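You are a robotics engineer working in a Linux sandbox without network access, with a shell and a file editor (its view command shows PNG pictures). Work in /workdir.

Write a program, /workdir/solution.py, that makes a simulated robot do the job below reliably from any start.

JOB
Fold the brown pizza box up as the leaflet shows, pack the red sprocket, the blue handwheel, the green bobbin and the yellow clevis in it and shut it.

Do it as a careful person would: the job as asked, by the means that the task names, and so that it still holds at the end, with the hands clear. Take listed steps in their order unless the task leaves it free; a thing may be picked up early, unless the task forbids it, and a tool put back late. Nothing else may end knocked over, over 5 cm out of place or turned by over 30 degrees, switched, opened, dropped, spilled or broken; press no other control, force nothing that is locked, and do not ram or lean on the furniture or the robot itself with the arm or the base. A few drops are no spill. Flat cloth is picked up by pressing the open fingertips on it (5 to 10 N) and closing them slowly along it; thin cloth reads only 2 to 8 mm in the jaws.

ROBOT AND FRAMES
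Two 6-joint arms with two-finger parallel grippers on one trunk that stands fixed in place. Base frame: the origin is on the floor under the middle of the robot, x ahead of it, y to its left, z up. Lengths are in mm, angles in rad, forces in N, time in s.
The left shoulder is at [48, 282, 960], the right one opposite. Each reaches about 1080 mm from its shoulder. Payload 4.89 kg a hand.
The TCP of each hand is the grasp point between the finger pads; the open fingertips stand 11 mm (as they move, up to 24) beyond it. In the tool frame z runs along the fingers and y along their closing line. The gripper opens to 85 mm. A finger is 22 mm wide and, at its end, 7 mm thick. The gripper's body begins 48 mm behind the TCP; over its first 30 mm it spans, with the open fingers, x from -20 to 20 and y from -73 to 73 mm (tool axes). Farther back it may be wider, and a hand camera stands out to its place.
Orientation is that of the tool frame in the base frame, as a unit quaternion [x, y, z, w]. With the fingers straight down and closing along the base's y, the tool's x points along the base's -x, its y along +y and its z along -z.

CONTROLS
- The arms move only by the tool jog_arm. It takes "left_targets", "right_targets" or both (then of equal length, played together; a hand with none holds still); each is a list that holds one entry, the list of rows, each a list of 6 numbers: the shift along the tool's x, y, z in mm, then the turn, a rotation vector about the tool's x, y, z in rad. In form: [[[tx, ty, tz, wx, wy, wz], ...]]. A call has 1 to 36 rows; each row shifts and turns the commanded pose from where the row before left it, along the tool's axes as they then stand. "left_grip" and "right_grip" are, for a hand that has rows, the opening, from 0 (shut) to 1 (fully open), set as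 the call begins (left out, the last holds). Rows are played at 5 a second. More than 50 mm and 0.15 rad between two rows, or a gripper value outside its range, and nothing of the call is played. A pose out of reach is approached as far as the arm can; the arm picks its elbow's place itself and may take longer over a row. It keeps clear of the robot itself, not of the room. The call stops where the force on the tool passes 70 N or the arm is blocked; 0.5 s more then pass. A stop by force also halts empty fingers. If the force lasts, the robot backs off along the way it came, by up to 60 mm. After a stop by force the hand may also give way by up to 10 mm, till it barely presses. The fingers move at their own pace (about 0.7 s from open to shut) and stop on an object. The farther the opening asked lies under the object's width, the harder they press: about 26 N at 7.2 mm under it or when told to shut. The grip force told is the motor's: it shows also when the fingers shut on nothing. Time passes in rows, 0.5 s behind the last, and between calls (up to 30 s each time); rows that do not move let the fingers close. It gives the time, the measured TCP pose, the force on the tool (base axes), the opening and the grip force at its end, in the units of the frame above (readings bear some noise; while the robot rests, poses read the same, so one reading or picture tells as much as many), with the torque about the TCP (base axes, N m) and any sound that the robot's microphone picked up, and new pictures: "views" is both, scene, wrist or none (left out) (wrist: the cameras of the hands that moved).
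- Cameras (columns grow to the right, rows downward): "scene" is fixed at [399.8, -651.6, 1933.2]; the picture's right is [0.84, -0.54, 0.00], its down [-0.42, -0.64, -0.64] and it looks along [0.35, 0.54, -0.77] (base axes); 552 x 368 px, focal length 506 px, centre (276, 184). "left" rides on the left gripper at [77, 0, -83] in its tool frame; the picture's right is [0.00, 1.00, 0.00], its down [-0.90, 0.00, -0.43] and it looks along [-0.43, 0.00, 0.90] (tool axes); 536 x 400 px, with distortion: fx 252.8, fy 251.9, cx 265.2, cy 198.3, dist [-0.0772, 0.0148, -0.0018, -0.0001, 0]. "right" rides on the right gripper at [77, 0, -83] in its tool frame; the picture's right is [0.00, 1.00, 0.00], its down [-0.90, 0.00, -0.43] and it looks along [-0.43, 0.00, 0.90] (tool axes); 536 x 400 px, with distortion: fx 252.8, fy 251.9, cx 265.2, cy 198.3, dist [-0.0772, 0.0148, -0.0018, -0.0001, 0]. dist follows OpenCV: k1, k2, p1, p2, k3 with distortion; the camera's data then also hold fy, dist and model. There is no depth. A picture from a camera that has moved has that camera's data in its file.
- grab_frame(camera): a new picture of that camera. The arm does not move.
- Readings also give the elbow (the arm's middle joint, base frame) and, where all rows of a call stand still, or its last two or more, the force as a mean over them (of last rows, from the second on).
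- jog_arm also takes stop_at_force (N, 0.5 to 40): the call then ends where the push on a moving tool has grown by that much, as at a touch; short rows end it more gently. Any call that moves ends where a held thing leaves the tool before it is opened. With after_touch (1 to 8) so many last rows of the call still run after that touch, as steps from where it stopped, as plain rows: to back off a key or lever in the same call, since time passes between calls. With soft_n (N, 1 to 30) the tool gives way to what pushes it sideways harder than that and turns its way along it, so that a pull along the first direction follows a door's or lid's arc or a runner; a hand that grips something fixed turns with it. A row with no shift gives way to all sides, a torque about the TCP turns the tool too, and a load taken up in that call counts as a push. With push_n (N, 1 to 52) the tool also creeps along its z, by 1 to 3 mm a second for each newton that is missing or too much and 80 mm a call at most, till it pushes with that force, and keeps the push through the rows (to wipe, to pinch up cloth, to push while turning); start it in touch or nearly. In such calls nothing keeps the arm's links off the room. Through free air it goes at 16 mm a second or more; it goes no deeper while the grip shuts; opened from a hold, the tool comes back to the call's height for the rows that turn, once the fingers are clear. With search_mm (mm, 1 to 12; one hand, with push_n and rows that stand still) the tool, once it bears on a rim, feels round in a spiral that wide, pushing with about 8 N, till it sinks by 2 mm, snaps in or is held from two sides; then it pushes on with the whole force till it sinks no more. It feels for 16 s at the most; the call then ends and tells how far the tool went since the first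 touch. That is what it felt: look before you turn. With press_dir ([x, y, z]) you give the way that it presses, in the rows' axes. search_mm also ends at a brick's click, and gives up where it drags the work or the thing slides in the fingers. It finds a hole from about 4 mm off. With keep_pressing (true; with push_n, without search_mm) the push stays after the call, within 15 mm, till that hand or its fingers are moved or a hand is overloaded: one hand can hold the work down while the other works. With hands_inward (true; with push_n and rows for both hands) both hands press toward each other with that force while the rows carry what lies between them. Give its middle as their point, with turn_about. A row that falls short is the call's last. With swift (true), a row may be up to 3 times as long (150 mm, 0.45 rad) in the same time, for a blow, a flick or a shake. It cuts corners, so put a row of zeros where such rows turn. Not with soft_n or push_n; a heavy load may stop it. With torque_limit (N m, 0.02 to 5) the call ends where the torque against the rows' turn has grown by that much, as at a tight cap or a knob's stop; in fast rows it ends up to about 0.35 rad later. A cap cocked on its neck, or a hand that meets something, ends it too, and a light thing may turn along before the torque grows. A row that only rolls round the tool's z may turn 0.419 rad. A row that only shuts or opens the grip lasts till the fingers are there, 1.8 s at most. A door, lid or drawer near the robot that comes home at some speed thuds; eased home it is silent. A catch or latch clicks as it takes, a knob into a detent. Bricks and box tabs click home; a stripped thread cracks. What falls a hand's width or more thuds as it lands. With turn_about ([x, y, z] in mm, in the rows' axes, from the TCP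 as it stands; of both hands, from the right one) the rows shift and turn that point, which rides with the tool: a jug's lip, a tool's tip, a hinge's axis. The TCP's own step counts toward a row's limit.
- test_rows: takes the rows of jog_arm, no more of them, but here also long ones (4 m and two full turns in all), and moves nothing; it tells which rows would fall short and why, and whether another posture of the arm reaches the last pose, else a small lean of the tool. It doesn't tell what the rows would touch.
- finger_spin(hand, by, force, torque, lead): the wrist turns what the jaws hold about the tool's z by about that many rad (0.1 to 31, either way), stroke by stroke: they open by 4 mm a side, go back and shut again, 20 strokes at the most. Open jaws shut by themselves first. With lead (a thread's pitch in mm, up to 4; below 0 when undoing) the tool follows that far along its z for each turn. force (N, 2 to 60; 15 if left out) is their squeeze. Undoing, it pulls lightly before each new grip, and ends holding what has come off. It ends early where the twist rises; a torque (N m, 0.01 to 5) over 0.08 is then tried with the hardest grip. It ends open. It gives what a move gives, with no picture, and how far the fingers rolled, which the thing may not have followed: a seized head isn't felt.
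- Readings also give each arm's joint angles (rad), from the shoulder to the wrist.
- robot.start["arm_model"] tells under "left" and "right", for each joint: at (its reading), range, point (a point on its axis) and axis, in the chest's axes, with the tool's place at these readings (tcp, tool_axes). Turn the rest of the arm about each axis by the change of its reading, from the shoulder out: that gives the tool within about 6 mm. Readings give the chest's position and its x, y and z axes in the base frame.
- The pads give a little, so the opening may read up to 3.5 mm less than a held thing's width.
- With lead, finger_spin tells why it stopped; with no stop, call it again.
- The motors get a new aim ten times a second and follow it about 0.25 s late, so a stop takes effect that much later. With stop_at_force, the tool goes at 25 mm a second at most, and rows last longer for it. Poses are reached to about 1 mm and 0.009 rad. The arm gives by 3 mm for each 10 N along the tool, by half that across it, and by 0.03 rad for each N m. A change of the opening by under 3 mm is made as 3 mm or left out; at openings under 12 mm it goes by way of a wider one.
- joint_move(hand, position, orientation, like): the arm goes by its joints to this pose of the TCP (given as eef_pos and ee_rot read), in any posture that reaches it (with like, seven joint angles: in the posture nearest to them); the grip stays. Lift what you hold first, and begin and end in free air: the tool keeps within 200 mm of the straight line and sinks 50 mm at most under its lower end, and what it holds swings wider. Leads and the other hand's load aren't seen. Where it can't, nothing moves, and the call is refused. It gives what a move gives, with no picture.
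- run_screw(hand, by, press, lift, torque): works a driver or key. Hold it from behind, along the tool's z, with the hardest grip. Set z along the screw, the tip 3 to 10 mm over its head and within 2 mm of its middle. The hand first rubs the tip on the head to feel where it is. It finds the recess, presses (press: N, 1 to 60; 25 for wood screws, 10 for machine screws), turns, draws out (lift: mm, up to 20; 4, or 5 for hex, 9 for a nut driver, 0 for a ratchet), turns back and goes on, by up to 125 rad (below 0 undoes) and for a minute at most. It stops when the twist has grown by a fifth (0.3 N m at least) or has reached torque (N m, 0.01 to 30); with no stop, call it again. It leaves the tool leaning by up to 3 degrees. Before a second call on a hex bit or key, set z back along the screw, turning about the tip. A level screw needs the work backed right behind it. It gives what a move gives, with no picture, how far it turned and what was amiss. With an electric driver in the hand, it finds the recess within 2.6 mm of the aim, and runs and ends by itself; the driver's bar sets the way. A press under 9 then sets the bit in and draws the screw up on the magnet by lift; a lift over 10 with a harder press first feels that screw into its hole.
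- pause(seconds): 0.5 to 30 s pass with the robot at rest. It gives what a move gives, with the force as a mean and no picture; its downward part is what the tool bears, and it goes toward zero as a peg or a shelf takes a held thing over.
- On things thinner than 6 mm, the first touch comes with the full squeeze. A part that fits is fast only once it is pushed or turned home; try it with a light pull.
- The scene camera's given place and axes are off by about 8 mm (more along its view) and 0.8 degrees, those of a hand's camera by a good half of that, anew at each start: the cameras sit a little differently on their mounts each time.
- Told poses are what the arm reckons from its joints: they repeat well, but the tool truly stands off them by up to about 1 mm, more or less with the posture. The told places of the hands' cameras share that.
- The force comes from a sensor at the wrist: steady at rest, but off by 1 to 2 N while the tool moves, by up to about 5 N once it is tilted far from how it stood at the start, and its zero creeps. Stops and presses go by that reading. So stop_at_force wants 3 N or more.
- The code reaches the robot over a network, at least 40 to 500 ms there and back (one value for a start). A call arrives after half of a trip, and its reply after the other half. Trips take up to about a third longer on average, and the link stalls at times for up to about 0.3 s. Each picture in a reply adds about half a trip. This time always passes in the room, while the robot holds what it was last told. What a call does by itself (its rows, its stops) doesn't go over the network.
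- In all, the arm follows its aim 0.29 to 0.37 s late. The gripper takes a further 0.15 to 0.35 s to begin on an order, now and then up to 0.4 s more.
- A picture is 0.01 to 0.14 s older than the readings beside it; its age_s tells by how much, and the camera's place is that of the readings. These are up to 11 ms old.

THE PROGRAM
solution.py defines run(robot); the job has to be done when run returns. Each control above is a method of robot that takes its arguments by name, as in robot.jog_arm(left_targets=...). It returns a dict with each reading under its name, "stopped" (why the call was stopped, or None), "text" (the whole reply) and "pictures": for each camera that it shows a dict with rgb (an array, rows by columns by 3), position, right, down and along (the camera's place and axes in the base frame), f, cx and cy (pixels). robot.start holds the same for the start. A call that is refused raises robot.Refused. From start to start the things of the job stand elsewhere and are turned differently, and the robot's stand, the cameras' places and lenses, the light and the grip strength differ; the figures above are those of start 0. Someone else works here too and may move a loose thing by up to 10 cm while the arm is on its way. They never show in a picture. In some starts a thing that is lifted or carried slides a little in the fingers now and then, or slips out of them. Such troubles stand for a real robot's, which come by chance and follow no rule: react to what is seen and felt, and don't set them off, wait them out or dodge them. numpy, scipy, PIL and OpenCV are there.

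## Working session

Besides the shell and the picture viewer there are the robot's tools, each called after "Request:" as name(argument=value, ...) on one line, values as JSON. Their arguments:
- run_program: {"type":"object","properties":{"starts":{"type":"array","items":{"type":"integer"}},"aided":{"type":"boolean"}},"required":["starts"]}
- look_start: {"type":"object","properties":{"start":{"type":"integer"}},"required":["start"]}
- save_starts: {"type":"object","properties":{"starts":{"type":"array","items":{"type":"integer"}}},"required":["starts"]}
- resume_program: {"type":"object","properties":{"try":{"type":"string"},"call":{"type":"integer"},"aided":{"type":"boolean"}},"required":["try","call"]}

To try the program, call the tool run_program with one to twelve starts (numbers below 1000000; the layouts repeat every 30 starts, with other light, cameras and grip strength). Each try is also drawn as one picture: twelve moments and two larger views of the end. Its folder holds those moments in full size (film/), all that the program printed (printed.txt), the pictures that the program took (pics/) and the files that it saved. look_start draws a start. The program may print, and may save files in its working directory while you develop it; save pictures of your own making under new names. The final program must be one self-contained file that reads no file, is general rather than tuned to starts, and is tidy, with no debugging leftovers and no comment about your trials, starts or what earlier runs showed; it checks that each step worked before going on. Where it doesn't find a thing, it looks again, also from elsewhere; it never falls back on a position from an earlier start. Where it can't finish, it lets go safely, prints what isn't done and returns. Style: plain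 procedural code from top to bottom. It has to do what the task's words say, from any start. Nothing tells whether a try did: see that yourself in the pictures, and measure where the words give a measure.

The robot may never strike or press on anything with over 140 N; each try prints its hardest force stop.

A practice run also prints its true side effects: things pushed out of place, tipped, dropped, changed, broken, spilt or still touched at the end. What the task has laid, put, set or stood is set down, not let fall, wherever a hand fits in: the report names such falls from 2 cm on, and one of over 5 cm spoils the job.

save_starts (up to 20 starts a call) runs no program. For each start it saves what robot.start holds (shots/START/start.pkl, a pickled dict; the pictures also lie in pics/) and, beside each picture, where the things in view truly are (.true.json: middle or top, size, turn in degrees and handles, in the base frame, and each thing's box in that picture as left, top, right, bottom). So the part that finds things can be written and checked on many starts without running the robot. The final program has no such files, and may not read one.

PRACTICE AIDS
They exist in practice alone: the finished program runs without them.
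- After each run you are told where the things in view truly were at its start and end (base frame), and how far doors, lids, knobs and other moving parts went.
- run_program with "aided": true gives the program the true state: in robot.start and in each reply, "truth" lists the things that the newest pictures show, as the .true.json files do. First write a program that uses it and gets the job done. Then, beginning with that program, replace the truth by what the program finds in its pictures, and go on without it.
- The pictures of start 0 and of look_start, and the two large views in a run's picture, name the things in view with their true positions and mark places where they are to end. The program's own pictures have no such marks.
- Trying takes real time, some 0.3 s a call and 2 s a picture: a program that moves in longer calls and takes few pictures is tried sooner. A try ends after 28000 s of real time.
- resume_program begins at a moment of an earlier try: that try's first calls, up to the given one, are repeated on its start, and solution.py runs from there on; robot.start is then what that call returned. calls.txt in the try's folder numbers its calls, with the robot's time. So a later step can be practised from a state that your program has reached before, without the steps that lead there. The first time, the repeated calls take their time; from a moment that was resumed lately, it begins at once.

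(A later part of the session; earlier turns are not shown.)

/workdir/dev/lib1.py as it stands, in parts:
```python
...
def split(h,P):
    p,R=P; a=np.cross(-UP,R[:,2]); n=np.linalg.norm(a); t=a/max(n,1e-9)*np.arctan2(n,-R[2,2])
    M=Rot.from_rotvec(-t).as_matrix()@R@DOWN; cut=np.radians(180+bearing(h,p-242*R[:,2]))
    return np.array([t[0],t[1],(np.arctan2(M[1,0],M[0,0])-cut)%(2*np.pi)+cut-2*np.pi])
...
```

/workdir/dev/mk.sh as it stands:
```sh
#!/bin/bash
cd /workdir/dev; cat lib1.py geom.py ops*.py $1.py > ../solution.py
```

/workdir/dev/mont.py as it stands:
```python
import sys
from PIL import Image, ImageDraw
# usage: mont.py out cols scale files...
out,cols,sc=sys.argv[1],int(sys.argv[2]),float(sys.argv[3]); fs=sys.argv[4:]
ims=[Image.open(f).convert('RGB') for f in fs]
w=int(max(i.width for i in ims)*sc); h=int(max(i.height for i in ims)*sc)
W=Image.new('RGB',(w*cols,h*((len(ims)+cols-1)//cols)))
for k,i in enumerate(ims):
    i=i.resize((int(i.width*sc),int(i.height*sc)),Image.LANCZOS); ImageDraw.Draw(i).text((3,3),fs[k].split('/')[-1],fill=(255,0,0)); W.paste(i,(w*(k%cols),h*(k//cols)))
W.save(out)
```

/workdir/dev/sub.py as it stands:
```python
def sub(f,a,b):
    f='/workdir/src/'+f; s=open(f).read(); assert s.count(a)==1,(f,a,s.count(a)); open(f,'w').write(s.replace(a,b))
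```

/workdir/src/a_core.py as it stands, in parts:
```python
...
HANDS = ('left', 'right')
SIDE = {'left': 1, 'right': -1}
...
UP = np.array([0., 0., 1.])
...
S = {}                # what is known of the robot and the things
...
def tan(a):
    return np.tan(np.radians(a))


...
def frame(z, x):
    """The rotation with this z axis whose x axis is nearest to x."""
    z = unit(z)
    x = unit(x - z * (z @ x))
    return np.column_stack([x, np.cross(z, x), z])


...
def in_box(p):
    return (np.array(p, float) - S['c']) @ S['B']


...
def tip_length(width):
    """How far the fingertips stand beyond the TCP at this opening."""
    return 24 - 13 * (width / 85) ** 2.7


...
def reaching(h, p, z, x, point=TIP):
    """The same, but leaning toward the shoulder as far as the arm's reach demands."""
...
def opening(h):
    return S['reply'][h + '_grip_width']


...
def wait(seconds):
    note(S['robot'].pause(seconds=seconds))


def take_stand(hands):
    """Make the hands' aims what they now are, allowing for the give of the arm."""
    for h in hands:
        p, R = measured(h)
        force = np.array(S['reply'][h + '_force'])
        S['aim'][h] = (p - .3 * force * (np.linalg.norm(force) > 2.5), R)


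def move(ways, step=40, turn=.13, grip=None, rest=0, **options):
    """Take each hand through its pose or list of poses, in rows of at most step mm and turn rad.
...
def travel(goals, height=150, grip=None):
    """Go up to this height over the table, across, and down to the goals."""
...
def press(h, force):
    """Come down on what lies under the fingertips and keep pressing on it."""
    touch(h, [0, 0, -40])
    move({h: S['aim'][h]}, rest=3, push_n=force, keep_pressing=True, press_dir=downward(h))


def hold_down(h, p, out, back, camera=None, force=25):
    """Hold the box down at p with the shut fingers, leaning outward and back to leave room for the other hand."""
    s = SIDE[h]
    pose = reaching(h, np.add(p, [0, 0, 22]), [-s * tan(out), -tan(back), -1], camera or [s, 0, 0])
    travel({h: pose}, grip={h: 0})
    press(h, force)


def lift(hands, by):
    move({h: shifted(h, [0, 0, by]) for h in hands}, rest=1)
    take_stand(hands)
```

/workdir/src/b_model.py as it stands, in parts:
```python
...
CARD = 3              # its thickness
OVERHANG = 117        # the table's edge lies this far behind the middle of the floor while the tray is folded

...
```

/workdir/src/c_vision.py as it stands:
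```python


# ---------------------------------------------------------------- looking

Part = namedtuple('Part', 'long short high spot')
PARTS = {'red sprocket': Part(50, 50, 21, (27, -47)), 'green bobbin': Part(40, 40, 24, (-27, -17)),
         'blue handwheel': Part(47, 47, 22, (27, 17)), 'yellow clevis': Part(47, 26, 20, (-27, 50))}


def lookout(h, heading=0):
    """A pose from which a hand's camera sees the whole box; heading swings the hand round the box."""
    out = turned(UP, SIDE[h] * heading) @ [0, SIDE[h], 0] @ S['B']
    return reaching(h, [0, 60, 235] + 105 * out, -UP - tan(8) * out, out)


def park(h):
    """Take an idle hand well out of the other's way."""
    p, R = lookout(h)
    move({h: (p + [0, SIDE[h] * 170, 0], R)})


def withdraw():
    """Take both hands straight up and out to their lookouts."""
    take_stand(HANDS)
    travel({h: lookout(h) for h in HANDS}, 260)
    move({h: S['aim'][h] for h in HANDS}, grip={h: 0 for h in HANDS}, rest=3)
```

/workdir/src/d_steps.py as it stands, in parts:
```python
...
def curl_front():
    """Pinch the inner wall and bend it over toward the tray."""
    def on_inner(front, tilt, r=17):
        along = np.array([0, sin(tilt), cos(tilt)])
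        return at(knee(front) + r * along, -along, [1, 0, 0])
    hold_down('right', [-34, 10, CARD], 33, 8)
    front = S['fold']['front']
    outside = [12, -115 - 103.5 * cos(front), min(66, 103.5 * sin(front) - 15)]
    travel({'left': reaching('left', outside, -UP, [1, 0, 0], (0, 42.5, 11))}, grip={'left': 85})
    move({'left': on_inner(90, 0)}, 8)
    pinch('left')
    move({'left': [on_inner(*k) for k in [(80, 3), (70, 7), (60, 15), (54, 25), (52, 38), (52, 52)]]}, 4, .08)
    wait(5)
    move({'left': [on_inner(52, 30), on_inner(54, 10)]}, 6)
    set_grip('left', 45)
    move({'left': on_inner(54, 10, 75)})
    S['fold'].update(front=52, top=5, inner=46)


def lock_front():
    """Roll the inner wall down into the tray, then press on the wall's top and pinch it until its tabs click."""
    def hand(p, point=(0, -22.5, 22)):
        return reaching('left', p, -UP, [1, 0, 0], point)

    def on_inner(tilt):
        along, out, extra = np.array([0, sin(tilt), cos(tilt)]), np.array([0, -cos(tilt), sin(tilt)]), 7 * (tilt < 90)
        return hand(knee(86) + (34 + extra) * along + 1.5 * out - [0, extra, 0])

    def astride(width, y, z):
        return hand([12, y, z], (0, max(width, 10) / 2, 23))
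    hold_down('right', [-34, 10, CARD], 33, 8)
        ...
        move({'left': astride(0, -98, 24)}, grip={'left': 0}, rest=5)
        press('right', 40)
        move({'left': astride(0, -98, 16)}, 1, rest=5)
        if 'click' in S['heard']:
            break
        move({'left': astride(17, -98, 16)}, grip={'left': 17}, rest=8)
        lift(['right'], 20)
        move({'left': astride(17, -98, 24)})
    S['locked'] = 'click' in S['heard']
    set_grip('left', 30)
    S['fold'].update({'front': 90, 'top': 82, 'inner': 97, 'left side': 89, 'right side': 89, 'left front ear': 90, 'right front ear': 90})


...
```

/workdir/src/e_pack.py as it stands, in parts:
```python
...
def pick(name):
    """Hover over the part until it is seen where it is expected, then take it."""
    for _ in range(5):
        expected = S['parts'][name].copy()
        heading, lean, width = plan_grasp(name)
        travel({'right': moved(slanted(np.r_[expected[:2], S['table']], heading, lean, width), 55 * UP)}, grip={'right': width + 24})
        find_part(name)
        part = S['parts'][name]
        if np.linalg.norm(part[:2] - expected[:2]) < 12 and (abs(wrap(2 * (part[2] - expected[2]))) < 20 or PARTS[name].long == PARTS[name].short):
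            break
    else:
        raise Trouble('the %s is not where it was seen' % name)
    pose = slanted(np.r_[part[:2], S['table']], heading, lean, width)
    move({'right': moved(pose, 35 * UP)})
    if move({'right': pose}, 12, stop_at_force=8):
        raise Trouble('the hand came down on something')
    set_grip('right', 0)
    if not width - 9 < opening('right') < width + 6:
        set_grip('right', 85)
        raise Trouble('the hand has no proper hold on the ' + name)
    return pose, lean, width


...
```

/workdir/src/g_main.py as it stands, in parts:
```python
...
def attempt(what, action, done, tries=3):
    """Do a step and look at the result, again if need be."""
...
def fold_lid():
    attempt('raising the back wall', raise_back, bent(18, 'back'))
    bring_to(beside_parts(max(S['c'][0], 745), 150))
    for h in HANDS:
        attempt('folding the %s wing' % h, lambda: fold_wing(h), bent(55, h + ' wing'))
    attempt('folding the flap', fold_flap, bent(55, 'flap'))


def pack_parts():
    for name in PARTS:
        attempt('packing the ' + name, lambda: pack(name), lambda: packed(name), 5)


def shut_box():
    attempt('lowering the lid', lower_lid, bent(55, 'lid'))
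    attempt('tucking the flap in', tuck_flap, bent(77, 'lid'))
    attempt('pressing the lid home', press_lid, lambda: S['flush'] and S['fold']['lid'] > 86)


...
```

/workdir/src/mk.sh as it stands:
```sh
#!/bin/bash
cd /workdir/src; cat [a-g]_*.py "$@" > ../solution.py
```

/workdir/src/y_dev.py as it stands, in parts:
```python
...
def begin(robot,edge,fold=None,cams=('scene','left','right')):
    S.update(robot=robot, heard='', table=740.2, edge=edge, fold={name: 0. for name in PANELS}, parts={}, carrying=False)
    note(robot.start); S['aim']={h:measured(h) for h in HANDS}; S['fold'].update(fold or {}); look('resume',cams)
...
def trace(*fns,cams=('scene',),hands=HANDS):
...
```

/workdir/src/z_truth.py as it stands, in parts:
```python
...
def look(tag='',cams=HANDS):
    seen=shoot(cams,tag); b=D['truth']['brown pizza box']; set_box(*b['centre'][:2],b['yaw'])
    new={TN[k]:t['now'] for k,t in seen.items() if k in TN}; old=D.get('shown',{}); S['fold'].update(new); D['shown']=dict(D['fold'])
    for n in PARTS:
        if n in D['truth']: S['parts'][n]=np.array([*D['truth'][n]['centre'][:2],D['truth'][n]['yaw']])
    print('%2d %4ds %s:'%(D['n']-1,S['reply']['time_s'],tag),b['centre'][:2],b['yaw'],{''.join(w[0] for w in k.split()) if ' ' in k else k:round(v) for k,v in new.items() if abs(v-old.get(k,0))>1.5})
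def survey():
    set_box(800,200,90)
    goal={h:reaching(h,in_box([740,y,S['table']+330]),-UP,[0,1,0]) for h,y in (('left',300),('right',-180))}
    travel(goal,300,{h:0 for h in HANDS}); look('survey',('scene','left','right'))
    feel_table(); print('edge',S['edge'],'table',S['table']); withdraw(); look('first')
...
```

```bash
cd /workdir/src && python3 - <<'P'
import sys; sys.path.insert(0,'/workdir/dev'); from sub import sub
s=open('d_steps.py').read(); a=s.index("    hold_down('right', [-34, 10, CARD], 33, 8)\n    travel({'left': hand("); b=s.index("    S['locked']")
s=s[:a]+"""    hold_down('right', [-34, 10, CARD], 33, 8)
    if S['fold']['top'] + S['fold']['inner'] < 85:
        travel({'left': hand([12, -150, 80])}, grip={'left': 45})
        move({'left': [hand([12, -110, 82]), hand([12, -85, 82]), on_inner(65)]}, 6)
        move({'left': [on_inner(tilt) for tilt in (75, 85, 95, 105, 115, 124)]}, 4)
    else:
        travel({'left': astride(85, -150, 38)}, grip={'left': 85})
        move({'left': [astride(85, -125, 38), astride(85, -99, 45)]}, 4)
        for width, z in ((70, 46), (57, 45), (45, 40)):
            move({'left': astride(width, -100, z)}, 2, grip={'left': width}, rest=1)
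    for width, y, z in ((33, -103, 33), (24, -100, 25), (19, -99, 20)):
        move({'left': astride(width, y, z)}, 2, grip={'left': width}, rest=1)
    lift(['right'], 80)
    travel({'right': reaching('right', [-66, -92, 72], [tan(33), -tan(5), -1], [0, 1, 0])}, 80)
    S['heard'] = ''
    for _ in range(5):
        move({'left': astride(0, -98, 24)}, grip={'left': 0}, rest=5)
        press('right', 40)
        move({'left': astride(0, -98, 12)}, 1.5, rest=5)
        if S['heard'].count('click') > 1:
            break
        move({'left': astride(17, -98, 18)}, grip={'left': 17}, rest=10)
        lift(['right'], 40)
"""+s[b:]
open('d_steps.py','w').write(s)
sub('d_steps.py',"return hand([12, y, z], (0, max(width, 10) / 2, 23))","return hand([12, y, z], (0, max(width, 10) / 2, tip_length(width) - 1))")
sub('c_vision.py',"grip={h: 0 for h in HANDS}, rest=3)\n","grip={h: 0 for h in HANDS}, rest=3)\n    take_stand(HANDS)\n")
sub('b_model.py',"OVERHANG = 117 ","OVERHANG = 112 ")
P
cat > /tmp/r.py <<'P'
def run(robot):
    begin(robot,638); withdraw(); look('again')
    attempt('locking the front wall', lock_front, lambda: S['locked'],1)
    fold_lid(); pack_parts(); shut_box()
P
./mk.sh z_truth.py y_dev.py /tmp/r.py
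```

```text
(no output)
```

Request:
resume_program(try="030_start0", call=188, aided=true)

```text
start 0: the program ran to its end; ended at 949 s after 194 calls; force stops 0; side effects: none; picture: runs/034_start0/film.png
truly, at the start (base frame, mm): brown pizza box middle [828.0, 106.0, 741.0], turned 21.0 degrees; red sprocket middle [967.0, -289.0, 750.0], turned 73.0 degrees; brown pizza box inside top [828.0, 107.0, 743.0], turned 21.0 degrees; blue handwheel middle [742.0, -170.0, 751.0], turned 142.0 degrees; green bobbin middle [941.0, -170.0, 752.0], turned -124.0 degrees; yellow clevis middle [814.0, -189.0, 750.0], turned 65.0 degrees; brown pizza box left back ear middle [677.0, 177.0, 741.0], turned to 0.0 degrees (shut 90.0, open 0.0); brown pizza box left lid wing middle [643.0, 292.0, 741.0], turned to 0.0 degrees (shut 90.0, open 0.0); brown pizza box back wall middle [785.0, 219.0, 741.0], turned to -0.0 degrees (shut 90.0, open 0.0); brown pizza box lid middle [743.0, 327.0, 741.0], turned to 0.0 degrees (shut 90.0, open 0.0); brown pizza box left side middle [720.0, 64.0, 741.0], turned to 0.0 degrees (shut 90.0, open 0.0); brown pizza box lid flap middle [703.0, 431.0, 741.0], turned to 0.0 degrees (shut 90.0, open 0.0); brown pizza box right lid wing middle [841.0, 368.0, 741.0], turned to 0.0 degrees (shut 90.0, open 0.0); brown pizza box right back ear middle [893.0, 260.0, 741.0], turned to 0.0 degrees (shut 90.0, open 0.0); brown pizza box right side middle [937.0, 147.0, 741.0], turned to 0.0 degrees (shut 90.0, open 0.0); brown pizza box left front ear middle [764.0, -50.0, 741.0], turned to -0.0 degrees (shut 90.0, open 0.0)
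truly, at the end (base frame, mm): brown pizza box right lid wing middle [767.0, 253.0, 771.0], turned to 87.7 degrees (shut 90.0, open 0.0); brown pizza box left lid wing middle [765.0, 78.0, 771.0], turned to 87.7 degrees (shut 90.0, open 0.0); brown pizza box lid middle [763.0, 165.0, 790.0], turned to 90.5 degrees (shut 90.0, open 0.0); brown pizza box right side middle [770.0, 257.0, 766.0], turned to 89.3 degrees (shut 90.0, open 0.0); brown pizza box left side middle [767.0, 74.0, 766.0], turned to 89.3 degrees (shut 90.0, open 0.0); brown pizza box back wall middle [671.0, 167.0, 766.0], turned to 89.5 degrees (shut 90.0, open 0.0); brown pizza box wall top middle [862.0, 164.0, 790.0], turned to 90.8 degrees (shut 90.0, open 0.0); brown pizza box lid flap middle [854.0, 164.0, 770.0], turned to 89.5 degrees (shut 90.0, open 0.0); brown pizza box inner wall middle [858.0, 164.0, 766.0], turned to 88.4 degrees (shut 90.0, open 0.0); brown pizza box front wall middle [865.0, 164.0, 766.0], turned to 89.4 degrees (shut 90.0, open 0.0)
truly, parts that move: brown pizza box left back ear turns from 90 (shut) to 0 (open) degrees: 0 at the start, 0 to 90 on the way, 90 at the end; brown pizza box left lid wing turns from 90 (shut) to 0 (open) degrees: 0 at the start, 0 to 117.6 on the way, 87.7 at the end; brown pizza box back wall turns from 90 (shut) to 0 (open) degrees: -0 at the start, -2.5 to 90.5 on the way, 89.5 at the end; brown pizza box lid turns from 90 (shut) to 0 (open) degrees: 0 at the start, -2.1 to 90.5 on the way, 90.5 at the end; brown pizza box left side turns from 90 (shut) to 0 (open) degrees: 0 at the start, 0 to 89.5 on the way, 89.3 at the end; brown pizza box lid flap turns from 90 (shut) to 0 (open) degrees: 0 at the start, -0.4 to 118.2 on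 the way, 89.5 at the end; brown pizza box right lid wing turns from 90 (shut) to 0 (open) degrees: 0 at the start, -1.4 to 117.1 on the way, 87.7 at the end; brown pizza box right back ear turns from 90 (shut) to 0 (open) degrees: 0 at the start, 0 to 90 on the way, 90 at the end
 0  479s resume: [757.0, 165.0] 89.0 {'rbe': 84, 'rs': 84, 'lbe': 82, 'ls': 82, 'rfe': 86, 'inner': 72, 'lfe': 84, 'top': 38, 'front': 52}
 1  482s again: [757.0, 165.0] 89.0 {}
 2  535s locking the front wall: [757.0, 165.0] 90.0 {'rs': 90, 'ls': 90, 'top': 92, 'rfe': 90, 'lfe': 90, 'inner': 88, 'front': 89}
 3  574s raising the back wall: [758.0, 165.0] 89.0 {'lw': 2, 'lbe': 84, 'back': 34}
 4  618s folding the left wing: [759.0, 165.0] 89.0 {'lw': 68}
 5  662s folding the right wing: [760.0, 165.0] 89.0 {'rw': 68}
 6  702s folding the flap: [761.0, 166.0] 89.0 {'flap': 68}
Trouble while packing the red sprocket: the hand has no proper hold on the red sprocket
 8  727s packing the red sprocket: [761.0, 166.0] 89.0 {}
10  759s packing the red sprocket: [761.0, 166.0] 89.0 {}
12  789s packing the green bobbin: [761.0, 166.0] 89.0 {}
14  820s packing the blue handwheel: [761.0, 166.0] 89.0 {}
16  858s packing the yellow clevis: [761.0, 166.0] 89.0 {}
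17  903s lowering the lid: [764.0, 166.0] 89.0 {'rw': 87, 'lw': 87, 'lid': 68, 'rbe': 90, 'lbe': 90, 'back': 90}
18  928s tucking the flap in: [768.0, 165.0] 89.0 {'lid': 80, 'flap': 96}
19  948s pressing the lid home: [768.0, 165.0] 89.0 {'lid': 90, 'flap': 90}
```

```bash
cd /workdir && ls runs/034_start0/*.pkl | wc -l && python3 - <<'P'
import pickle,glob
for f in sorted(glob.glob('runs/034_start0/look*.pkl')):
    d=pickle.load(open(f,'rb'))
    if 'pa' in d['tag']: print(f[-6:-4],d['tag'][:22].ljust(22),[(n.split()[1][:3],[int(v) for v in d['truth'][n]['centre']],int(d['truth'][n]['yaw']),'*'*(n in d['seen'])) for n in ('red sprocket','green bobbin','blue handwheel','yellow clevis')])
P
python3 dev/mont.py /tmp/a.png 2 1 $(python3 - <<'P'
import pickle,cv2
for i,k in ((7,0),(9,0),(15,0),(16,1)):
    d=pickle.load(open('/workdir/runs/034_start0/look%02d.pkl'%i,'rb')); cv2.imwrite('/tmp/l%d.png'%i,d['pics'][k]['rgb'][:,:,::-1]); print('/tmp/l%d.png'%i)
P
)
```

```text
20
07 part red sprocket      [('spr', [967, -289, 750], 73, '*'), ('bob', [941, -170, 752], -124, '*'), ('han', [742, -170, 751], 142, '*'), ('cle', [814, -189, 750], 65, '*')]
08 packing the red sprock [('spr', [1032, -305, 750], 73, '*'), ('bob', [941, -170, 752], -124, '*'), ('han', [742, -170, 751], 142, '*'), ('cle', [814, -189, 750], 65, '*')]
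09 part red sprocket      [('spr', [1032, -305, 750], 73, '*'), ('bob', [941, -170, 752], -124, '*'), ('han', [742, -170, 751], 142, '*'), ('cle', [814, -189, 750], 65, '*')]
10 packing the red sprock [('spr', [808, 191, 753], 109, '*'), ('bob', [941, -170, 752], -124, '*'), ('han', [742, -170, 751], 142, '*'), ('cle', [814, -189, 750], 65, '*')]
11 part green bobbin      [('spr', [808, 191, 753], 109, '*'), ('bob', [941, -170, 752], -124, '*'), ('han', [742, -170, 751], 142, '*'), ('cle', [814, -189, 750], 65, '*')]
12 packing the green bobb [('spr', [808, 191, 753], 109, '*'), ('bob', [776, 138, 755], -100, '*'), ('han', [742, -170, 751], 142, '*'), ('cle', [814, -189, 750], 65, '*')]
13 part blue handwheel    [('spr', [808, 191, 753], 109, '*'), ('bob', [776, 138, 755], -100, '*'), ('han', [742, -170, 751], 142, '*'), ('cle', [814, -189, 750], 65, '*')]
14 packing the blue handw [('spr', [808, 191, 753], 109, '*'), ('bob', [776, 138, 755], -100, '*'), ('han', [745, 192, 754], 175, '*'), ('cle', [814, -189, 750], 65, '*')]
15 part yellow clevis     [('spr', [808, 191, 753], 109, '*'), ('bob', [776, 138, 755], -100, '*'), ('han', [745, 192, 754], 175, '*'), ('cle', [814, -189, 750], 65, '*')]
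16 packing the yellow cle [('spr', [809, 191, 753], 109, '*'), ('bob', [776, 138, 755], -100, '*'), ('han', [745, 192, 754], 175, '*'), ('cle', [710, 139, 753], 10, '*')]
```

View /tmp/a.png

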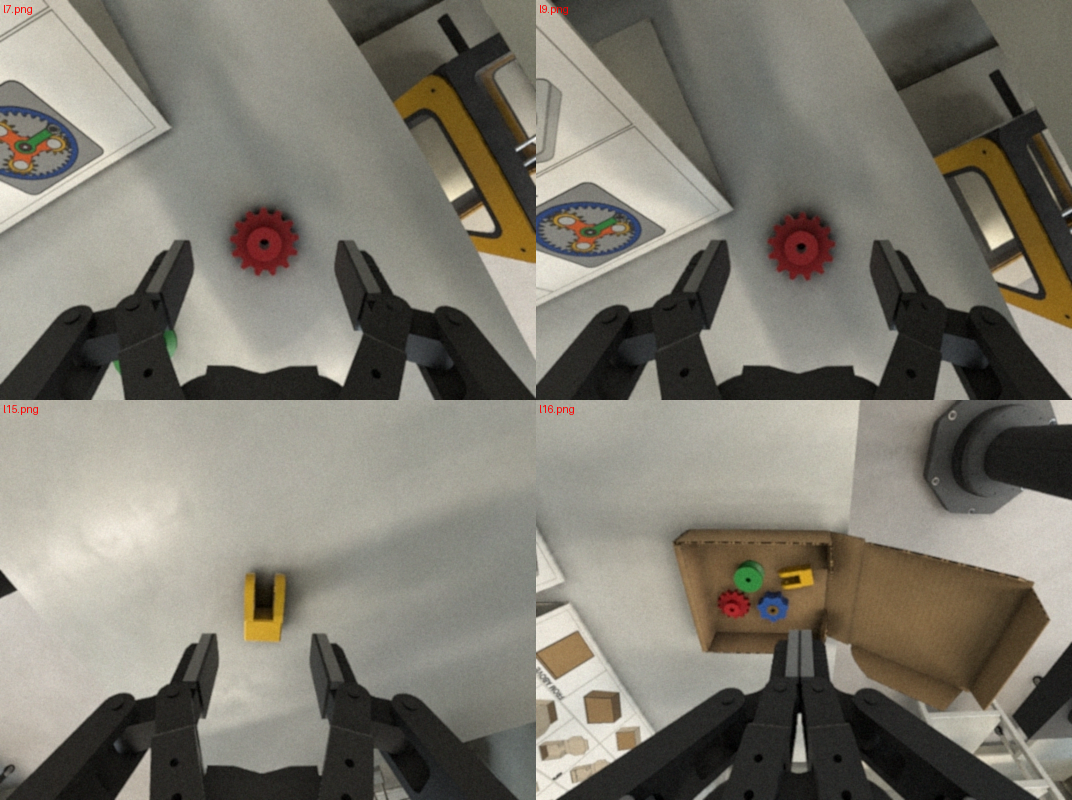

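```bash
cd /workdir/src && python3 - <<'P'
import sys; sys.path.insert(0,'/workdir/dev'); from sub import sub
sub('c_vision.py',"def park(h):","""def overlook(h, x=700, y=0):
    \"\"\"A pose from which a hand's camera sees its half of the table.\"\"\"
    R = frame([tan(10), 0, -1], [-1, 0, 0])
    return np.array([x, y + {'left': 330, 'right': -170}[h], S['table'] + 350]), R


def park(h):""")
sub('c_vision.py',"p + [0, SIDE[h] * 170, 0]","p + [0, SIDE[h] * 220, 0]")
sub('z_truth.py',"    goal={h:reaching(h,in_box([740,y,S['table']+330]),-UP,[0,1,0]) for h,y in (('left',300),('right',-180))}\n    travel(goal,300,{h:0 for h in HANDS}); look(","    travel({h:overlook(h) for h in HANDS},300,{h:0 for h in HANDS}); wait(1); look(")
sub('z_truth.py',"(45,90)","(65,130)")
sub('e_pack.py',"if not width - 9 < opening('right') < width + 6:","if not 15 < opening('right') < PARTS[name].long + 6:")
P
./mk.sh z_truth.py; (python3 fake.py 4 5 > /tmp/f1.txt &  python3 fake.py 11 1 > /tmp/f2.txt; wait); cat /tmp/f1.txt /tmp/f2.txt | grep -v "locking\|curl_front\|raise_front" | cut -c1-190
```

```text
== start 4 edge 680 box [792. 170.] rows 2919
   folding the right front ear fold_ear gap 19 (479, (-7, -119, -242, 42), (0, 0, -188, 42)) l j3 0.56 err 0 jump 0.19 room 39; r j3 0.79 err 0 jump 0.25 room 23; {'l:right side': 1, 'l:righ
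   folding the right front ear withdraw gap 9 (347, (84, -5, -94, 19), (0, -56, -58, 9)) l j3 0.51 err 0 jump 0.15 room 141; r j3 0.79 err 0 jump 0.09 room 62; 
== start 5 edge 584 box [745 170] rows 2962
   packing the yellow clevis pick gap 337  r j6 0.30 err 0 jump 0.12 room -42; 
   packing the yellow clevis pack gap 280  r j6 0.27 err 0 jump 0.12 room -21; 
== start 11 edge 584 box [745. 222.] rows 3041
   turning the blank swing gap 143  l j3 0.37 err 0 jump 0.10 room 7; r j3 0.57 err 0 jump 0.13 room 29; 
== start 1 edge 629 box [741. 170.] rows 2906
   folding the right front ear withdraw gap 15 (347, (0, -56, -58, 9), (-6, -52, -54, 7)) l j3 0.50 err 0 jump 0.19 room 126; r j7 0.99 err 0 jump 0.08 room 62; 
   packing the red sprocket pick gap 337  r j3 0.57 err 0 jump 0.12 room -12; 
   packing the red sprocket pack gap 228  r j6 0.31 err 0 jump 0.04 room 9; 
   packing the yellow clevis pick gap 337  r j6 0.18 err 0 jump 0.13 room 3; 
   packing the yellow clevis pack gap 274  r j6 0.18 err 0 jump 0.12 room 11; 
```

Request:
run_program(starts=[1,4,11,5], aided=true)

```text
start 1: the program ran to its end; ended at 1023 s after 362 calls; force stops 0; side effects: none; picture: runs/035_start1/film.png
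truly, at the start (base frame, mm): brown pizza box middle [764.0, 226.0, 741.0], turned 179.0 degrees; red sprocket middle [987.0, -257.0, 750.0], turned -62.0 degrees; brown pizza box inside top [764.0, 224.0, 743.0], turned 179.0 degrees; blue handwheel middle [756.0, -287.0, 751.0], turned -120.0 degrees; green bobbin middle [860.0, -199.0, 752.0], turned 57.0 degrees; yellow clevis middle [948.0, -154.0, 750.0], turned 108.0 degrees; brown pizza box right side middle [648.0, 227.0, 741.0], turned to -0.0 degrees (shut 90.0, open 0.0); brown pizza box right front ear middle [649.0, 349.0, 741.0], turned to -0.0 degrees (shut 90.0, open 0.0); brown pizza box right back ear middle [647.0, 106.0, 741.0], turned to 0.0 degrees (shut 90.0, open 0.0); brown pizza box front wall middle [765.0, 347.0, 741.0], turned to -0.0 degrees (shut 90.0, open 0.0); brown pizza box wall top middle [766.0, 375.0, 741.0], turned to -0.0 degrees (shut 90.0, open 0.0); brown pizza box inner wall middle [766.0, 402.0, 741.0], turned to 0.0 degrees (shut 90.0, open 0.0); brown pizza box back wall middle [763.0, 104.0, 741.0], turned to -0.0 degrees (shut 90.0, open 0.0); brown pizza box left side middle [880.0, 224.0, 741.0], turned to 0.0 degrees (shut 90.0, open 0.0); brown pizza box right lid wing middle [655.0, -14.0, 741.0], turned to 0.0 degrees (shut 90.0, open 0.0); brown pizza box left front ear middle [881.0, 347.0, 741.0], turned to -0.0 degrees (shut 90.0, open 0.0)
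truly, at the end (base frame, mm): brown pizza box right lid wing middle [757.0, 260.0, 771.0], turned to 87.8 degrees (shut 90.0, open 0.0); brown pizza box left lid wing middle [759.0, 85.0, 771.0], turned to 87.8 degrees (shut 90.0, open 0.0); brown pizza box right side middle [759.0, 264.0, 766.0], turned to 89.6 degrees (shut 90.0, open 0.0); brown pizza box lid middle [755.0, 173.0, 790.0], turned to 90.8 degrees (shut 90.0, open 0.0); brown pizza box left side middle [761.0, 81.0, 766.0], turned to 89.6 degrees (shut 90.0, open 0.0); brown pizza box back wall middle [663.0, 171.0, 766.0], turned to 89.3 degrees (shut 90.0, open 0.0); brown pizza box wall top middle [854.0, 174.0, 790.0], turned to 93.2 degrees (shut 90.0, open 0.0); brown pizza box lid flap middle [846.0, 174.0, 770.0], turned to 89.2 degrees (shut 90.0, open 0.0); brown pizza box inner wall middle [850.0, 174.0, 766.0], turned to 85.9 degrees (shut 90.0, open 0.0); brown pizza box front wall middle [857.0, 174.0, 766.0], turned to 89.4 degrees (shut 90.0, open 0.0)
truly, parts that move: brown pizza box right side turns from 90 (shut) to 0 (open) degrees: -0 at the start, -0 to 138.3 on the way, 89.6 at the end; brown pizza box right front ear turns from 90 (shut) to 0 (open) degrees: -0 at the start, -7.9 to 143.8 on the way, 89.6 at the end; brown pizza box right back ear turns from 90 (shut) to 0 (open) degrees: 0 at the start, -7.8 to 143.3 on the way, 89.5 at the end; brown pizza box front wall turns from 90 (shut) to 0 (open) degrees: -0 at the start, -0 to 90.6 on the way, 89.4 at the end; brown pizza box wall top turns from 90 (shut) to 0 (open) degrees: -0 at the start, -0 to 95 on the way, 93.2 at the end; brown pizza box inner wall turns from 90 (shut) to 0 (open) degrees: 0 at the start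, -0.7 to 124.7 on the way, 85.9 at the end; brown pizza box back wall turns from 90 (shut) to 0 (open) degrees: -0 at the start, -3.4 to 90.5 on the way, 89.3 at the end; brown pizza box left side turns from 90 (shut) to 0 (open) degrees: 0 at the start, 0 to 138.7 on the way, 89.6 at the end
 0    4s survey: [764.0, 226.0] 179.0 {}
edge 637.9519042885743 table 740.20004799976
 1   26s first: [764.0, 226.0] 179.0 {}
 2   47s sliding the box: [753.0, 188.0] -180.0 {}
 3   66s sliding the box: [752.0, 182.0] -180.0 {}
 4   93s turning the blank: [749.0, 181.0] 167.0 {}
 5  119s turning the blank: [746.0, 181.0] 90.0 {'back': -2}
 6  138s sliding the box: [750.0, 172.0] 90.0 {'lid': -3}
11  199s lifting the sides: [750.0, 173.0] 90.0 {'ls': 25, 'rs': 24}
12  234s folding the left side: [750.0, 173.0] 90.0 {'ls': 82}
13  268s folding the right side: [751.0, 173.0] 90.0 {'rs': 82}
14  304s folding the left back ear: [751.0, 173.0] 90.0 {'lbe': 84, 'ls': 76}
15  339s folding the right back ear: [751.0, 173.0] 90.0 {'rbe': 84, 'rs': 73}
16  381s folding the left front ear: [751.0, 173.0] 90.0 {'lfe': 84}
17  419s folding the right front ear: [751.0, 173.0] 90.0 {'rs': 78, 'rfe': 86}
18  433s squaring the sides: [751.0, 173.0] 90.0 {'rs': 82, 'ls': 82}
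19  483s raising the front wall: [750.0, 171.0] 89.0 {'front': 50}
20  523s bending the inner wall: [750.0, 171.0] 89.0 {'inner': 44}
21  593s locking the front wall: [749.0, 170.0] 90.0 {'rs': 90, 'ls': 90, 'top': 94, 'rfe': 90, 'lfe': 90, 'inner': 86, 'front': 89}
22  635s raising the back wall: [750.0, 170.0] 90.0 {'rbe': 85, 'lw': 2, 'lid': -1, 'back': 35}
23  683s folding the left wing: [750.0, 170.0] 90.0 {'lw': 69}
24  732s folding the right wing: [752.0, 171.0] 90.0 {'rw': 68}
25  773s folding the flap: [752.0, 171.0] 90.0 {'back': 33, 'flap': 69}
27  809s packing the red sprocket: [752.0, 171.0] 90.0 {}
29  844s packing the green bobbin: [752.0, 171.0] 90.0 {}
31  879s packing the blue handwheel: [752.0, 171.0] 90.0 {}
33  925s packing the yellow clevis: [752.0, 171.0] 90.0 {}
34  971s lowering the lid: [756.0, 173.0] 90.0 {'lw': 88, 'rw': 88, 'lid': 67, 'lbe': 90, 'rbe': 90, 'back': 90}
35 1000s tucking the flap in: [760.0, 173.0] 91.0 {'lid': 80, 'flap': 95}
36 1022s pressing the lid home: [760.0, 173.0] 91.0 {'lid': 91}
The box is folded, packed and shut.

start 4: the program ran to its end; ended at 113 s after 52 calls; force stops 0; side effects: none; picture: runs/035_start4/film.png
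truly, at the start (base frame, mm): brown pizza box middle [815.0, 321.0, 741.0], turned 172.0 degrees; red sprocket middle [768.0, -124.0, 750.0], turned 124.0 degrees; brown pizza box inside top [815.0, 320.0, 743.0], turned 172.0 degrees; blue handwheel middle [879.0, -164.0, 751.0], turned -131.0 degrees; green bobbin middle [979.0, -115.0, 752.0], turned 154.0 degrees; yellow clevis middle [827.0, -283.0, 750.0], turned -98.0 degrees; brown pizza box right back ear middle [684.0, 218.0, 741.0], turned to 0.0 degrees (shut 90.0, open 0.0); brown pizza box right side middle [700.0, 338.0, 741.0], turned to 0.0 degrees (shut 90.0, open 0.0); brown pizza box right lid wing middle [677.0, 98.0, 741.0], turned to 0.0 degrees (shut 90.0, open 0.0); brown pizza box back wall middle [798.0, 201.0, 741.0], turned to -0.0 degrees (shut 90.0, open 0.0); brown pizza box lid middle [782.0, 86.0, 741.0], turned to 0.0 degrees (shut 90.0, open 0.0); brown pizza box right front ear middle [718.0, 459.0, 741.0], turned to -0.0 degrees (shut 90.0, open 0.0); brown pizza box front wall middle [832.0, 441.0, 741.0], turned to -0.0 degrees (shut 90.0, open 0.0); brown pizza box left back ear middle [913.0, 186.0, 741.0], turned to 0.0 degrees (shut 90.0, open 0.0); brown pizza box lid flap middle [767.0, -24.0, 741.0], turned to 0.0 degrees (shut 90.0, open 0.0); brown pizza box left side middle [930.0, 305.0, 741.0], turned to 0.0 degrees (shut 90.0, open 0.0)
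truly, at the end (base frame, mm): brown pizza box middle [801.0, 304.0, 742.0], turned 156.0 degrees; red sprocket middle [768.0, -124.0, 750.0], turned 124.0 degrees; brown pizza box inside top [801.0, 303.0, 743.0], turned 156.0 degrees; blue handwheel middle [879.0, -164.0, 751.0], turned -131.0 degrees; green bobbin middle [979.0, -115.0, 752.0], turned 154.0 degrees; yellow clevis middle [827.0, -283.0, 750.0], turned -98.0 degrees; brown pizza box back wall middle [751.0, 194.0, 742.0], turned to 0.0 degrees (shut 90.0, open 0.0); brown pizza box left back ear middle [857.0, 146.0, 742.0], turned to 0.0 degrees (shut 90.0, open 0.0); brown pizza box lid middle [703.0, 88.0, 741.0], turned to -0.0 degrees (shut 90.0, open 0.0); brown pizza box right side middle [695.0, 352.0, 742.0], turned to 0.0 degrees (shut 90.0, open 0.0); brown pizza box front wall middle [851.0, 415.0, 742.0], turned to 0.0 degrees (shut 90.0, open 0.0); brown pizza box left lid wing middle [799.0, 41.0, 742.0], turned to 0.0 degrees (shut 90.0, open 0.0); brown pizza box right front ear middle [746.0, 464.0, 742.0], turned to 0.0 degrees (shut 90.0, open 0.0); brown pizza box wall top middle [863.0, 440.0, 742.0], turned to 0.0 degrees (shut 90.0, open 0.0); brown pizza box inner wall middle [874.0, 465.0, 742.0], turned to 0.0 degrees (shut 90.0, open 0.0); brown pizza box left side middle [907.0, 256.0, 742.0], turned to 0.0 degrees (shut 90.0, open 0.0)
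truly, parts that move: brown pizza box right back ear turns from 90 (shut) to 0 (open) degrees: 0 at the start, 0 to 0 on the way, 0 at the end; brown pizza box right side turns from 90 (shut) to 0 (open) degrees: 0 at the start, 0 to 0 on the way, 0 at the end; brown pizza box right lid wing turns from 90 (shut) to 0 (open) degrees: 0 at the start, -1.4 to 0 on the way, -1.4 at the end; brown pizza box back wall turns from 90 (shut) to 0 (open) degrees: -0 at the start, -0 to -0 on the way, 0 at the end; brown pizza box lid turns from 90 (shut) to 0 (open) degrees: 0 at the start, 0 to 0 on the way, -0 at the end; brown pizza box right front ear turns from 90 (shut) to 0 (open) degrees: -0 at the start, -0 to -0 on the way, 0 at the end; brown pizza box front wall turns from 90 (shut) to 0 (open) degrees: -0 at the start, -0 to -0 on the way, 0 at the end; brown pizza box left back ear turns from 90 (shut) to 0 (open) degrees: 0 at the start, 0 to 0 on the way, 0 at the end
 0    3s survey: [815.0, 321.0] 172.0 {}
edge 688.4520000959998 table 740.400047999904
 1   26s first: [815.0, 321.0] 172.0 {}
 2   43s sliding the box: [804.0, 305.0] 173.0 {}
 3   67s turning the blank: [802.0, 304.0] 164.0 {}
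 4   90s turning the blank: [802.0, 304.0] 161.0 {}
 5  113s turning the blank: [801.0, 304.0] 156.0 {}
Not done: turning the blank did not work

start 11: the program ran to its end; ended at 941 s after 360 calls; force stops 0; side effects: none; picture: runs/035_start11/film.png
truly, at the start (base frame, mm): brown pizza box middle [843.0, 250.0, 741.0], turned -12.0 degrees; red sprocket middle [599.0, -63.0, 750.0], turned 133.0 degrees; brown pizza box inside top [843.0, 251.0, 743.0], turned -12.0 degrees; blue handwheel middle [741.0, -89.0, 751.0], turned 9.0 degrees; green bobbin middle [603.0, 72.0, 752.0], turned -54.0 degrees; yellow clevis middle [869.0, -197.0, 750.0], turned -135.0 degrees; brown pizza box left side middle [730.0, 274.0, 741.0], turned to 0.0 degrees (shut 90.0, open 0.0); brown pizza box left front ear middle [703.0, 155.0, 741.0], turned to -0.0 degrees (shut 90.0, open 0.0); brown pizza box left back ear middle [756.0, 392.0, 741.0], turned to 0.0 degrees (shut 90.0, open 0.0); brown pizza box front wall middle [817.0, 131.0, 741.0], turned to -0.0 degrees (shut 90.0, open 0.0); brown pizza box wall top middle [811.0, 104.0, 741.0], turned to -0.0 degrees (shut 90.0, open 0.0); brown pizza box inner wall middle [805.0, 77.0, 741.0], turned to 0.0 degrees (shut 90.0, open 0.0); brown pizza box back wall middle [869.0, 368.0, 741.0], turned to -0.0 degrees (shut 90.0, open 0.0); brown pizza box left lid wing middle [791.0, 507.0, 741.0], turned to 0.0 degrees (shut 90.0, open 0.0)
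truly, at the end (base frame, mm): brown pizza box left lid wing middle [747.0, 141.0, 771.0], turned to 87.8 degrees (shut 90.0, open 0.0); brown pizza box right lid wing middle [751.0, 316.0, 771.0], turned to 87.8 degrees (shut 90.0, open 0.0); brown pizza box left side middle [749.0, 137.0, 766.0], turned to 89.6 degrees (shut 90.0, open 0.0); brown pizza box lid middle [746.0, 229.0, 790.0], turned to 90.3 degrees (shut 90.0, open 0.0); brown pizza box right side middle [753.0, 320.0, 766.0], turned to 89.6 degrees (shut 90.0, open 0.0); brown pizza box back wall middle [654.0, 231.0, 766.0], turned to 89.8 degrees (shut 90.0, open 0.0); brown pizza box wall top middle [844.0, 226.0, 790.0], turned to 93.4 degrees (shut 90.0, open 0.0); brown pizza box lid flap middle [837.0, 226.0, 770.0], turned to 89.8 degrees (shut 90.0, open 0.0); brown pizza box inner wall middle [841.0, 226.0, 766.0], turned to 85.8 degrees (shut 90.0, open 0.0); brown pizza box front wall middle [848.0, 226.0, 766.0], turned to 89.4 degrees (shut 90.0, open 0.0)
truly, parts that move: brown pizza box left side turns from 90 (shut) to 0 (open) degrees: 0 at the start, 0 to 138.8 on the way, 89.6 at the end; brown pizza box left front ear turns from 90 (shut) to 0 (open) degrees: -0 at the start, -9 to 143.2 on the way, 89.6 at the end; brown pizza box left back ear turns from 90 (shut) to 0 (open) degrees: 0 at the start, -8.9 to 143.6 on the way, 89.6 at the end; brown pizza box front wall turns from 90 (shut) to 0 (open) degrees: -0 at the start, -0 to 90.7 on the way, 89.4 at the end; brown pizza box wall top turns from 90 (shut) to 0 (open) degrees: -0 at the start, -0 to 95 on the way, 93.4 at the end; brown pizza box inner wall turns from 90 (shut) to 0 (open) degrees: 0 at the start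, -1 to 122.5 on the way, 85.8 at the end; brown pizza box back wall turns from 90 (shut) to 0 (open) degrees: -0 at the start, -3.5 to 90.5 on the way, 89.8 at the end; brown pizza box left lid wing turns from 90 (shut) to 0 (open) degrees: 0 at the start, 0 to 117.4 on the way, 87.8 at the end
 0    3s survey: [843.0, 250.0] -12.0 {}
edge 588.1520002399989 table 739.400095999808
 1   22s first: [843.0, 250.0] -12.0 {}
 2   43s sliding the box: [720.0, 309.0] -17.0 {}
 3   60s sliding the box: [705.0, 318.0] -18.0 {}
 4   87s turning the blank: [692.0, 313.0] 89.0 {'back': -2}
 5  105s sliding the box: [702.0, 275.0] 90.0 {'lid': -2}
10  159s lifting the sides: [699.0, 254.0] 88.0 {'ls': 37, 'rs': 18}
11  190s folding the left side: [699.0, 254.0] 88.0 {'ls': 82}
12  222s folding the right side: [700.0, 255.0] 88.0 {'rs': 82}
13  257s folding the left back ear: [701.0, 255.0] 88.0 {'lbe': 84, 'ls': 76}
14  292s folding the right back ear: [701.0, 256.0] 88.0 {'rbe': 84, 'rs': 75}
15  332s folding the left front ear: [701.0, 256.0] 88.0 {'lfe': 84}
16  368s folding the right front ear: [701.0, 256.0] 88.0 {'rfe': 84}
17  381s squaring the sides: [701.0, 256.0] 88.0 {'rs': 82, 'ls': 82}
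18  428s raising the front wall: [700.0, 256.0] 88.0 {'front': 50}
19  465s bending the inner wall: [701.0, 256.0] 88.0 {'inner': 44}
20  528s locking the front wall: [700.0, 255.0] 89.0 {'rs': 90, 'ls': 90, 'top': 94, 'rfe': 90, 'lfe': 90, 'inner': 86, 'front': 89}
21  569s raising the back wall: [701.0, 255.0] 89.0 {'lbe': 85, 'lid': -1, 'back': 35}
22  588s sliding the box: [741.0, 227.0] 88.0 {'back': 31}
23  632s folding the left wing: [741.0, 226.0] 88.0 {'lw': 68, 'back': 34}
24  678s folding the right wing: [742.0, 226.0] 88.0 {'rw': 68}
25  717s folding the flap: [743.0, 227.0] 88.0 {'back': 33, 'flap': 68}
27  751s packing the red sprocket: [743.0, 227.0] 88.0 {}
29  782s packing the green bobbin: [743.0, 227.0] 88.0 {'back': 27}
31  816s packing the blue handwheel: [743.0, 227.0] 88.0 {}
33  848s packing the yellow clevis: [743.0, 227.0] 88.0 {}
34  894s lowering the lid: [747.0, 229.0] 88.0 {'rw': 88, 'lw': 88, 'lid': 68, 'lbe': 90, 'rbe': 90, 'back': 90}
35  920s tucking the flap in: [751.0, 229.0] 89.0 {'lid': 81, 'flap': 96}
36  940s pressing the lid home: [751.0, 229.0] 89.0 {'lid': 90}
The box is folded, packed and shut.

start 5: the program ran to its end; ended at 972 s after 368 calls; force stops 0; side effects: none; picture: runs/035_start5/film.png
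truly, at the start (base frame, mm): brown pizza box middle [769.0, 277.0, 741.0], turned 45.0 degrees; red sprocket middle [665.0, -114.0, 750.0], turned 109.0 degrees; brown pizza box inside top [767.0, 278.0, 743.0], turned 45.0 degrees; blue handwheel middle [858.0, -168.0, 751.0], turned 92.0 degrees; green bobbin middle [686.0, -241.0, 752.0], turned 53.0 degrees; yellow clevis middle [984.0, 13.0, 750.0], turned -122.0 degrees; brown pizza box back wall middle [683.0, 362.0, 741.0], turned to -0.0 degrees (shut 90.0, open 0.0); brown pizza box left back ear middle [601.0, 280.0, 741.0], turned to 0.0 degrees (shut 90.0, open 0.0); brown pizza box left side middle [687.0, 194.0, 741.0], turned to 0.0 degrees (shut 90.0, open 0.0); brown pizza box lid middle [600.0, 444.0, 741.0], turned to -0.0 degrees (shut 90.0, open 0.0); brown pizza box left lid wing middle [523.0, 371.0, 741.0], turned to 0.0 degrees (shut 90.0, open 0.0); brown pizza box right back ear middle [765.0, 444.0, 741.0], turned to 0.0 degrees (shut 90.0, open 0.0); brown pizza box right side middle [851.0, 359.0, 741.0], turned to -0.0 degrees (shut 90.0, open 0.0); brown pizza box front wall middle [855.0, 191.0, 741.0], turned to -0.0 degrees (shut 90.0, open 0.0); brown pizza box left front ear middle [774.0, 108.0, 741.0], turned to 0.0 degrees (shut 90.0, open 0.0); brown pizza box right lid wing middle [673.0, 522.0, 741.0], turned to 0.0 degrees (shut 90.0, open 0.0)
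truly, at the end (base frame, mm): brown pizza box right lid wing middle [762.0, 268.0, 771.0], turned to 87.8 degrees (shut 90.0, open 0.0); brown pizza box left lid wing middle [767.0, 92.0, 771.0], turned to 87.8 degrees (shut 90.0, open 0.0); brown pizza box right side middle [764.0, 272.0, 766.0], turned to 89.4 degrees (shut 90.0, open 0.0); brown pizza box lid middle [761.0, 180.0, 790.0], turned to 90.6 degrees (shut 90.0, open 0.0); brown pizza box left side middle [769.0, 88.0, 766.0], turned to 89.4 degrees (shut 90.0, open 0.0); brown pizza box back wall middle [670.0, 177.0, 766.0], turned to 89.4 degrees (shut 90.0, open 0.0); brown pizza box wall top middle [860.0, 182.0, 790.0], turned to 91.9 degrees (shut 90.0, open 0.0); brown pizza box lid flap middle [852.0, 182.0, 770.0], turned to 89.4 degrees (shut 90.0, open 0.0); brown pizza box inner wall middle [856.0, 182.0, 766.0], turned to 87.2 degrees (shut 90.0, open 0.0); brown pizza box front wall middle [863.0, 182.0, 766.0], turned to 89.4 degrees (shut 90.0, open 0.0)
truly, parts that move: brown pizza box back wall turns from 90 (shut) to 0 (open) degrees: -0 at the start, -3.6 to 90.5 on the way, 89.4 at the end; brown pizza box left back ear turns from 90 (shut) to 0 (open) degrees: 0 at the start, -10.7 to 141.9 on the way, 89.6 at the end; brown pizza box left side turns from 90 (shut) to 0 (open) degrees: 0 at the start, 0 to 139.7 on the way, 89.4 at the end; brown pizza box lid turns from 90 (shut) to 0 (open) degrees: -0 at the start, -3 to 90.6 on the way, 90.6 at the end; brown pizza box left lid wing turns from 90 (shut) to 0 (open) degrees: 0 at the start, 0 to 117.9 on the way, 87.8 at the end; brown pizza box right back ear turns from 90 (shut) to 0 (open) degrees: 0 at the start, -10.7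 to 142.3 on the way, 89.6 at the end; brown pizza box right side turns from 90 (shut) to 0 (open) degrees: -0 at the start, -0 to 139.7 on the way, 89.4 at the end; brown pizza box front wall turns from 90 (shut) to 0 (open) degrees: -0 at the start, -0 to 90.6 on the way, 89.4 at the end
 0    3s survey: [769.0, 277.0] 45.0 {}
edge 588.2480957114258 table 740.10004799976
 1   23s first: [769.0, 277.0] 45.0 {}
 2   43s sliding the box: [712.0, 184.0] 42.0 {}
 3   61s sliding the box: [703.0, 172.0] 41.0 {}
 4   83s turning the blank: [701.0, 174.0] 90.0 {'back': -2, 'lid': -3}
 9  141s lifting the sides: [698.0, 198.0] 92.0 {'rs': 24, 'ls': 18}
10  174s folding the left side: [698.0, 198.0] 92.0 {'ls': 82}
11  207s folding the right side: [698.0, 198.0] 91.0 {'rs': 82}
12  242s folding the left back ear: [699.0, 198.0] 91.0 {'lbe': 83, 'ls': 76}
13  275s folding the right back ear: [699.0, 198.0] 91.0 {'rbe': 83, 'rs': 74}
14  317s folding the left front ear: [699.0, 199.0] 91.0 {'lfe': 83}
15  352s folding the right front ear: [699.0, 199.0] 91.0 {'rfe': 85}
16  365s squaring the sides: [699.0, 200.0] 91.0 {'ls': 83, 'rs': 83}
17  413s raising the front wall: [698.0, 199.0] 91.0 {'front': 50}
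18  450s bending the inner wall: [698.0, 199.0] 91.0 {'inner': 44}
19  528s locking the front wall: [698.0, 199.0] 92.0 {'ls': 90, 'rs': 90, 'top': 93, 'lfe': 90, 'rfe': 90, 'inner': 86, 'front': 89}
20  568s raising the back wall: [699.0, 199.0] 91.0 {'rbe': 84, 'lw': 2, 'lbe': 84, 'lid': -1, 'back': 34}
21  587s sliding the box: [739.0, 174.0] 90.0 {'back': 31}
22  605s sliding the box: [745.0, 171.0] 90.0 {}
23  650s folding the left wing: [745.0, 171.0] 90.0 {'lw': 68, 'back': 34}
24  696s folding the right wing: [747.0, 172.0] 90.0 {'rw': 68}
25  736s folding the flap: [747.0, 172.0] 90.0 {'flap': 68}
27  768s packing the red sprocket: [747.0, 172.0] 90.0 {}
29  801s packing the green bobbin: [747.0, 172.0] 90.0 {}
31  835s packing the blue handwheel: [747.0, 172.0] 90.0 {}
33  879s packing the yellow clevis: [760.0, 178.0] 91.0 {'rbe': 82, 'back': 22}
34  924s lowering the lid: [762.0, 180.0] 91.0 {'lw': 87, 'rw': 87, 'lid': 68, 'lbe': 90, 'rbe': 90, 'back': 90}
35  950s tucking the flap in: [766.0, 180.0] 91.0 {'lid': 80, 'flap': 96}
36  971s pressing the lid home: [766.0, 180.0] 91.0 {'lid': 91, 'flap': 89}
The box is folded, packed and shut.
```

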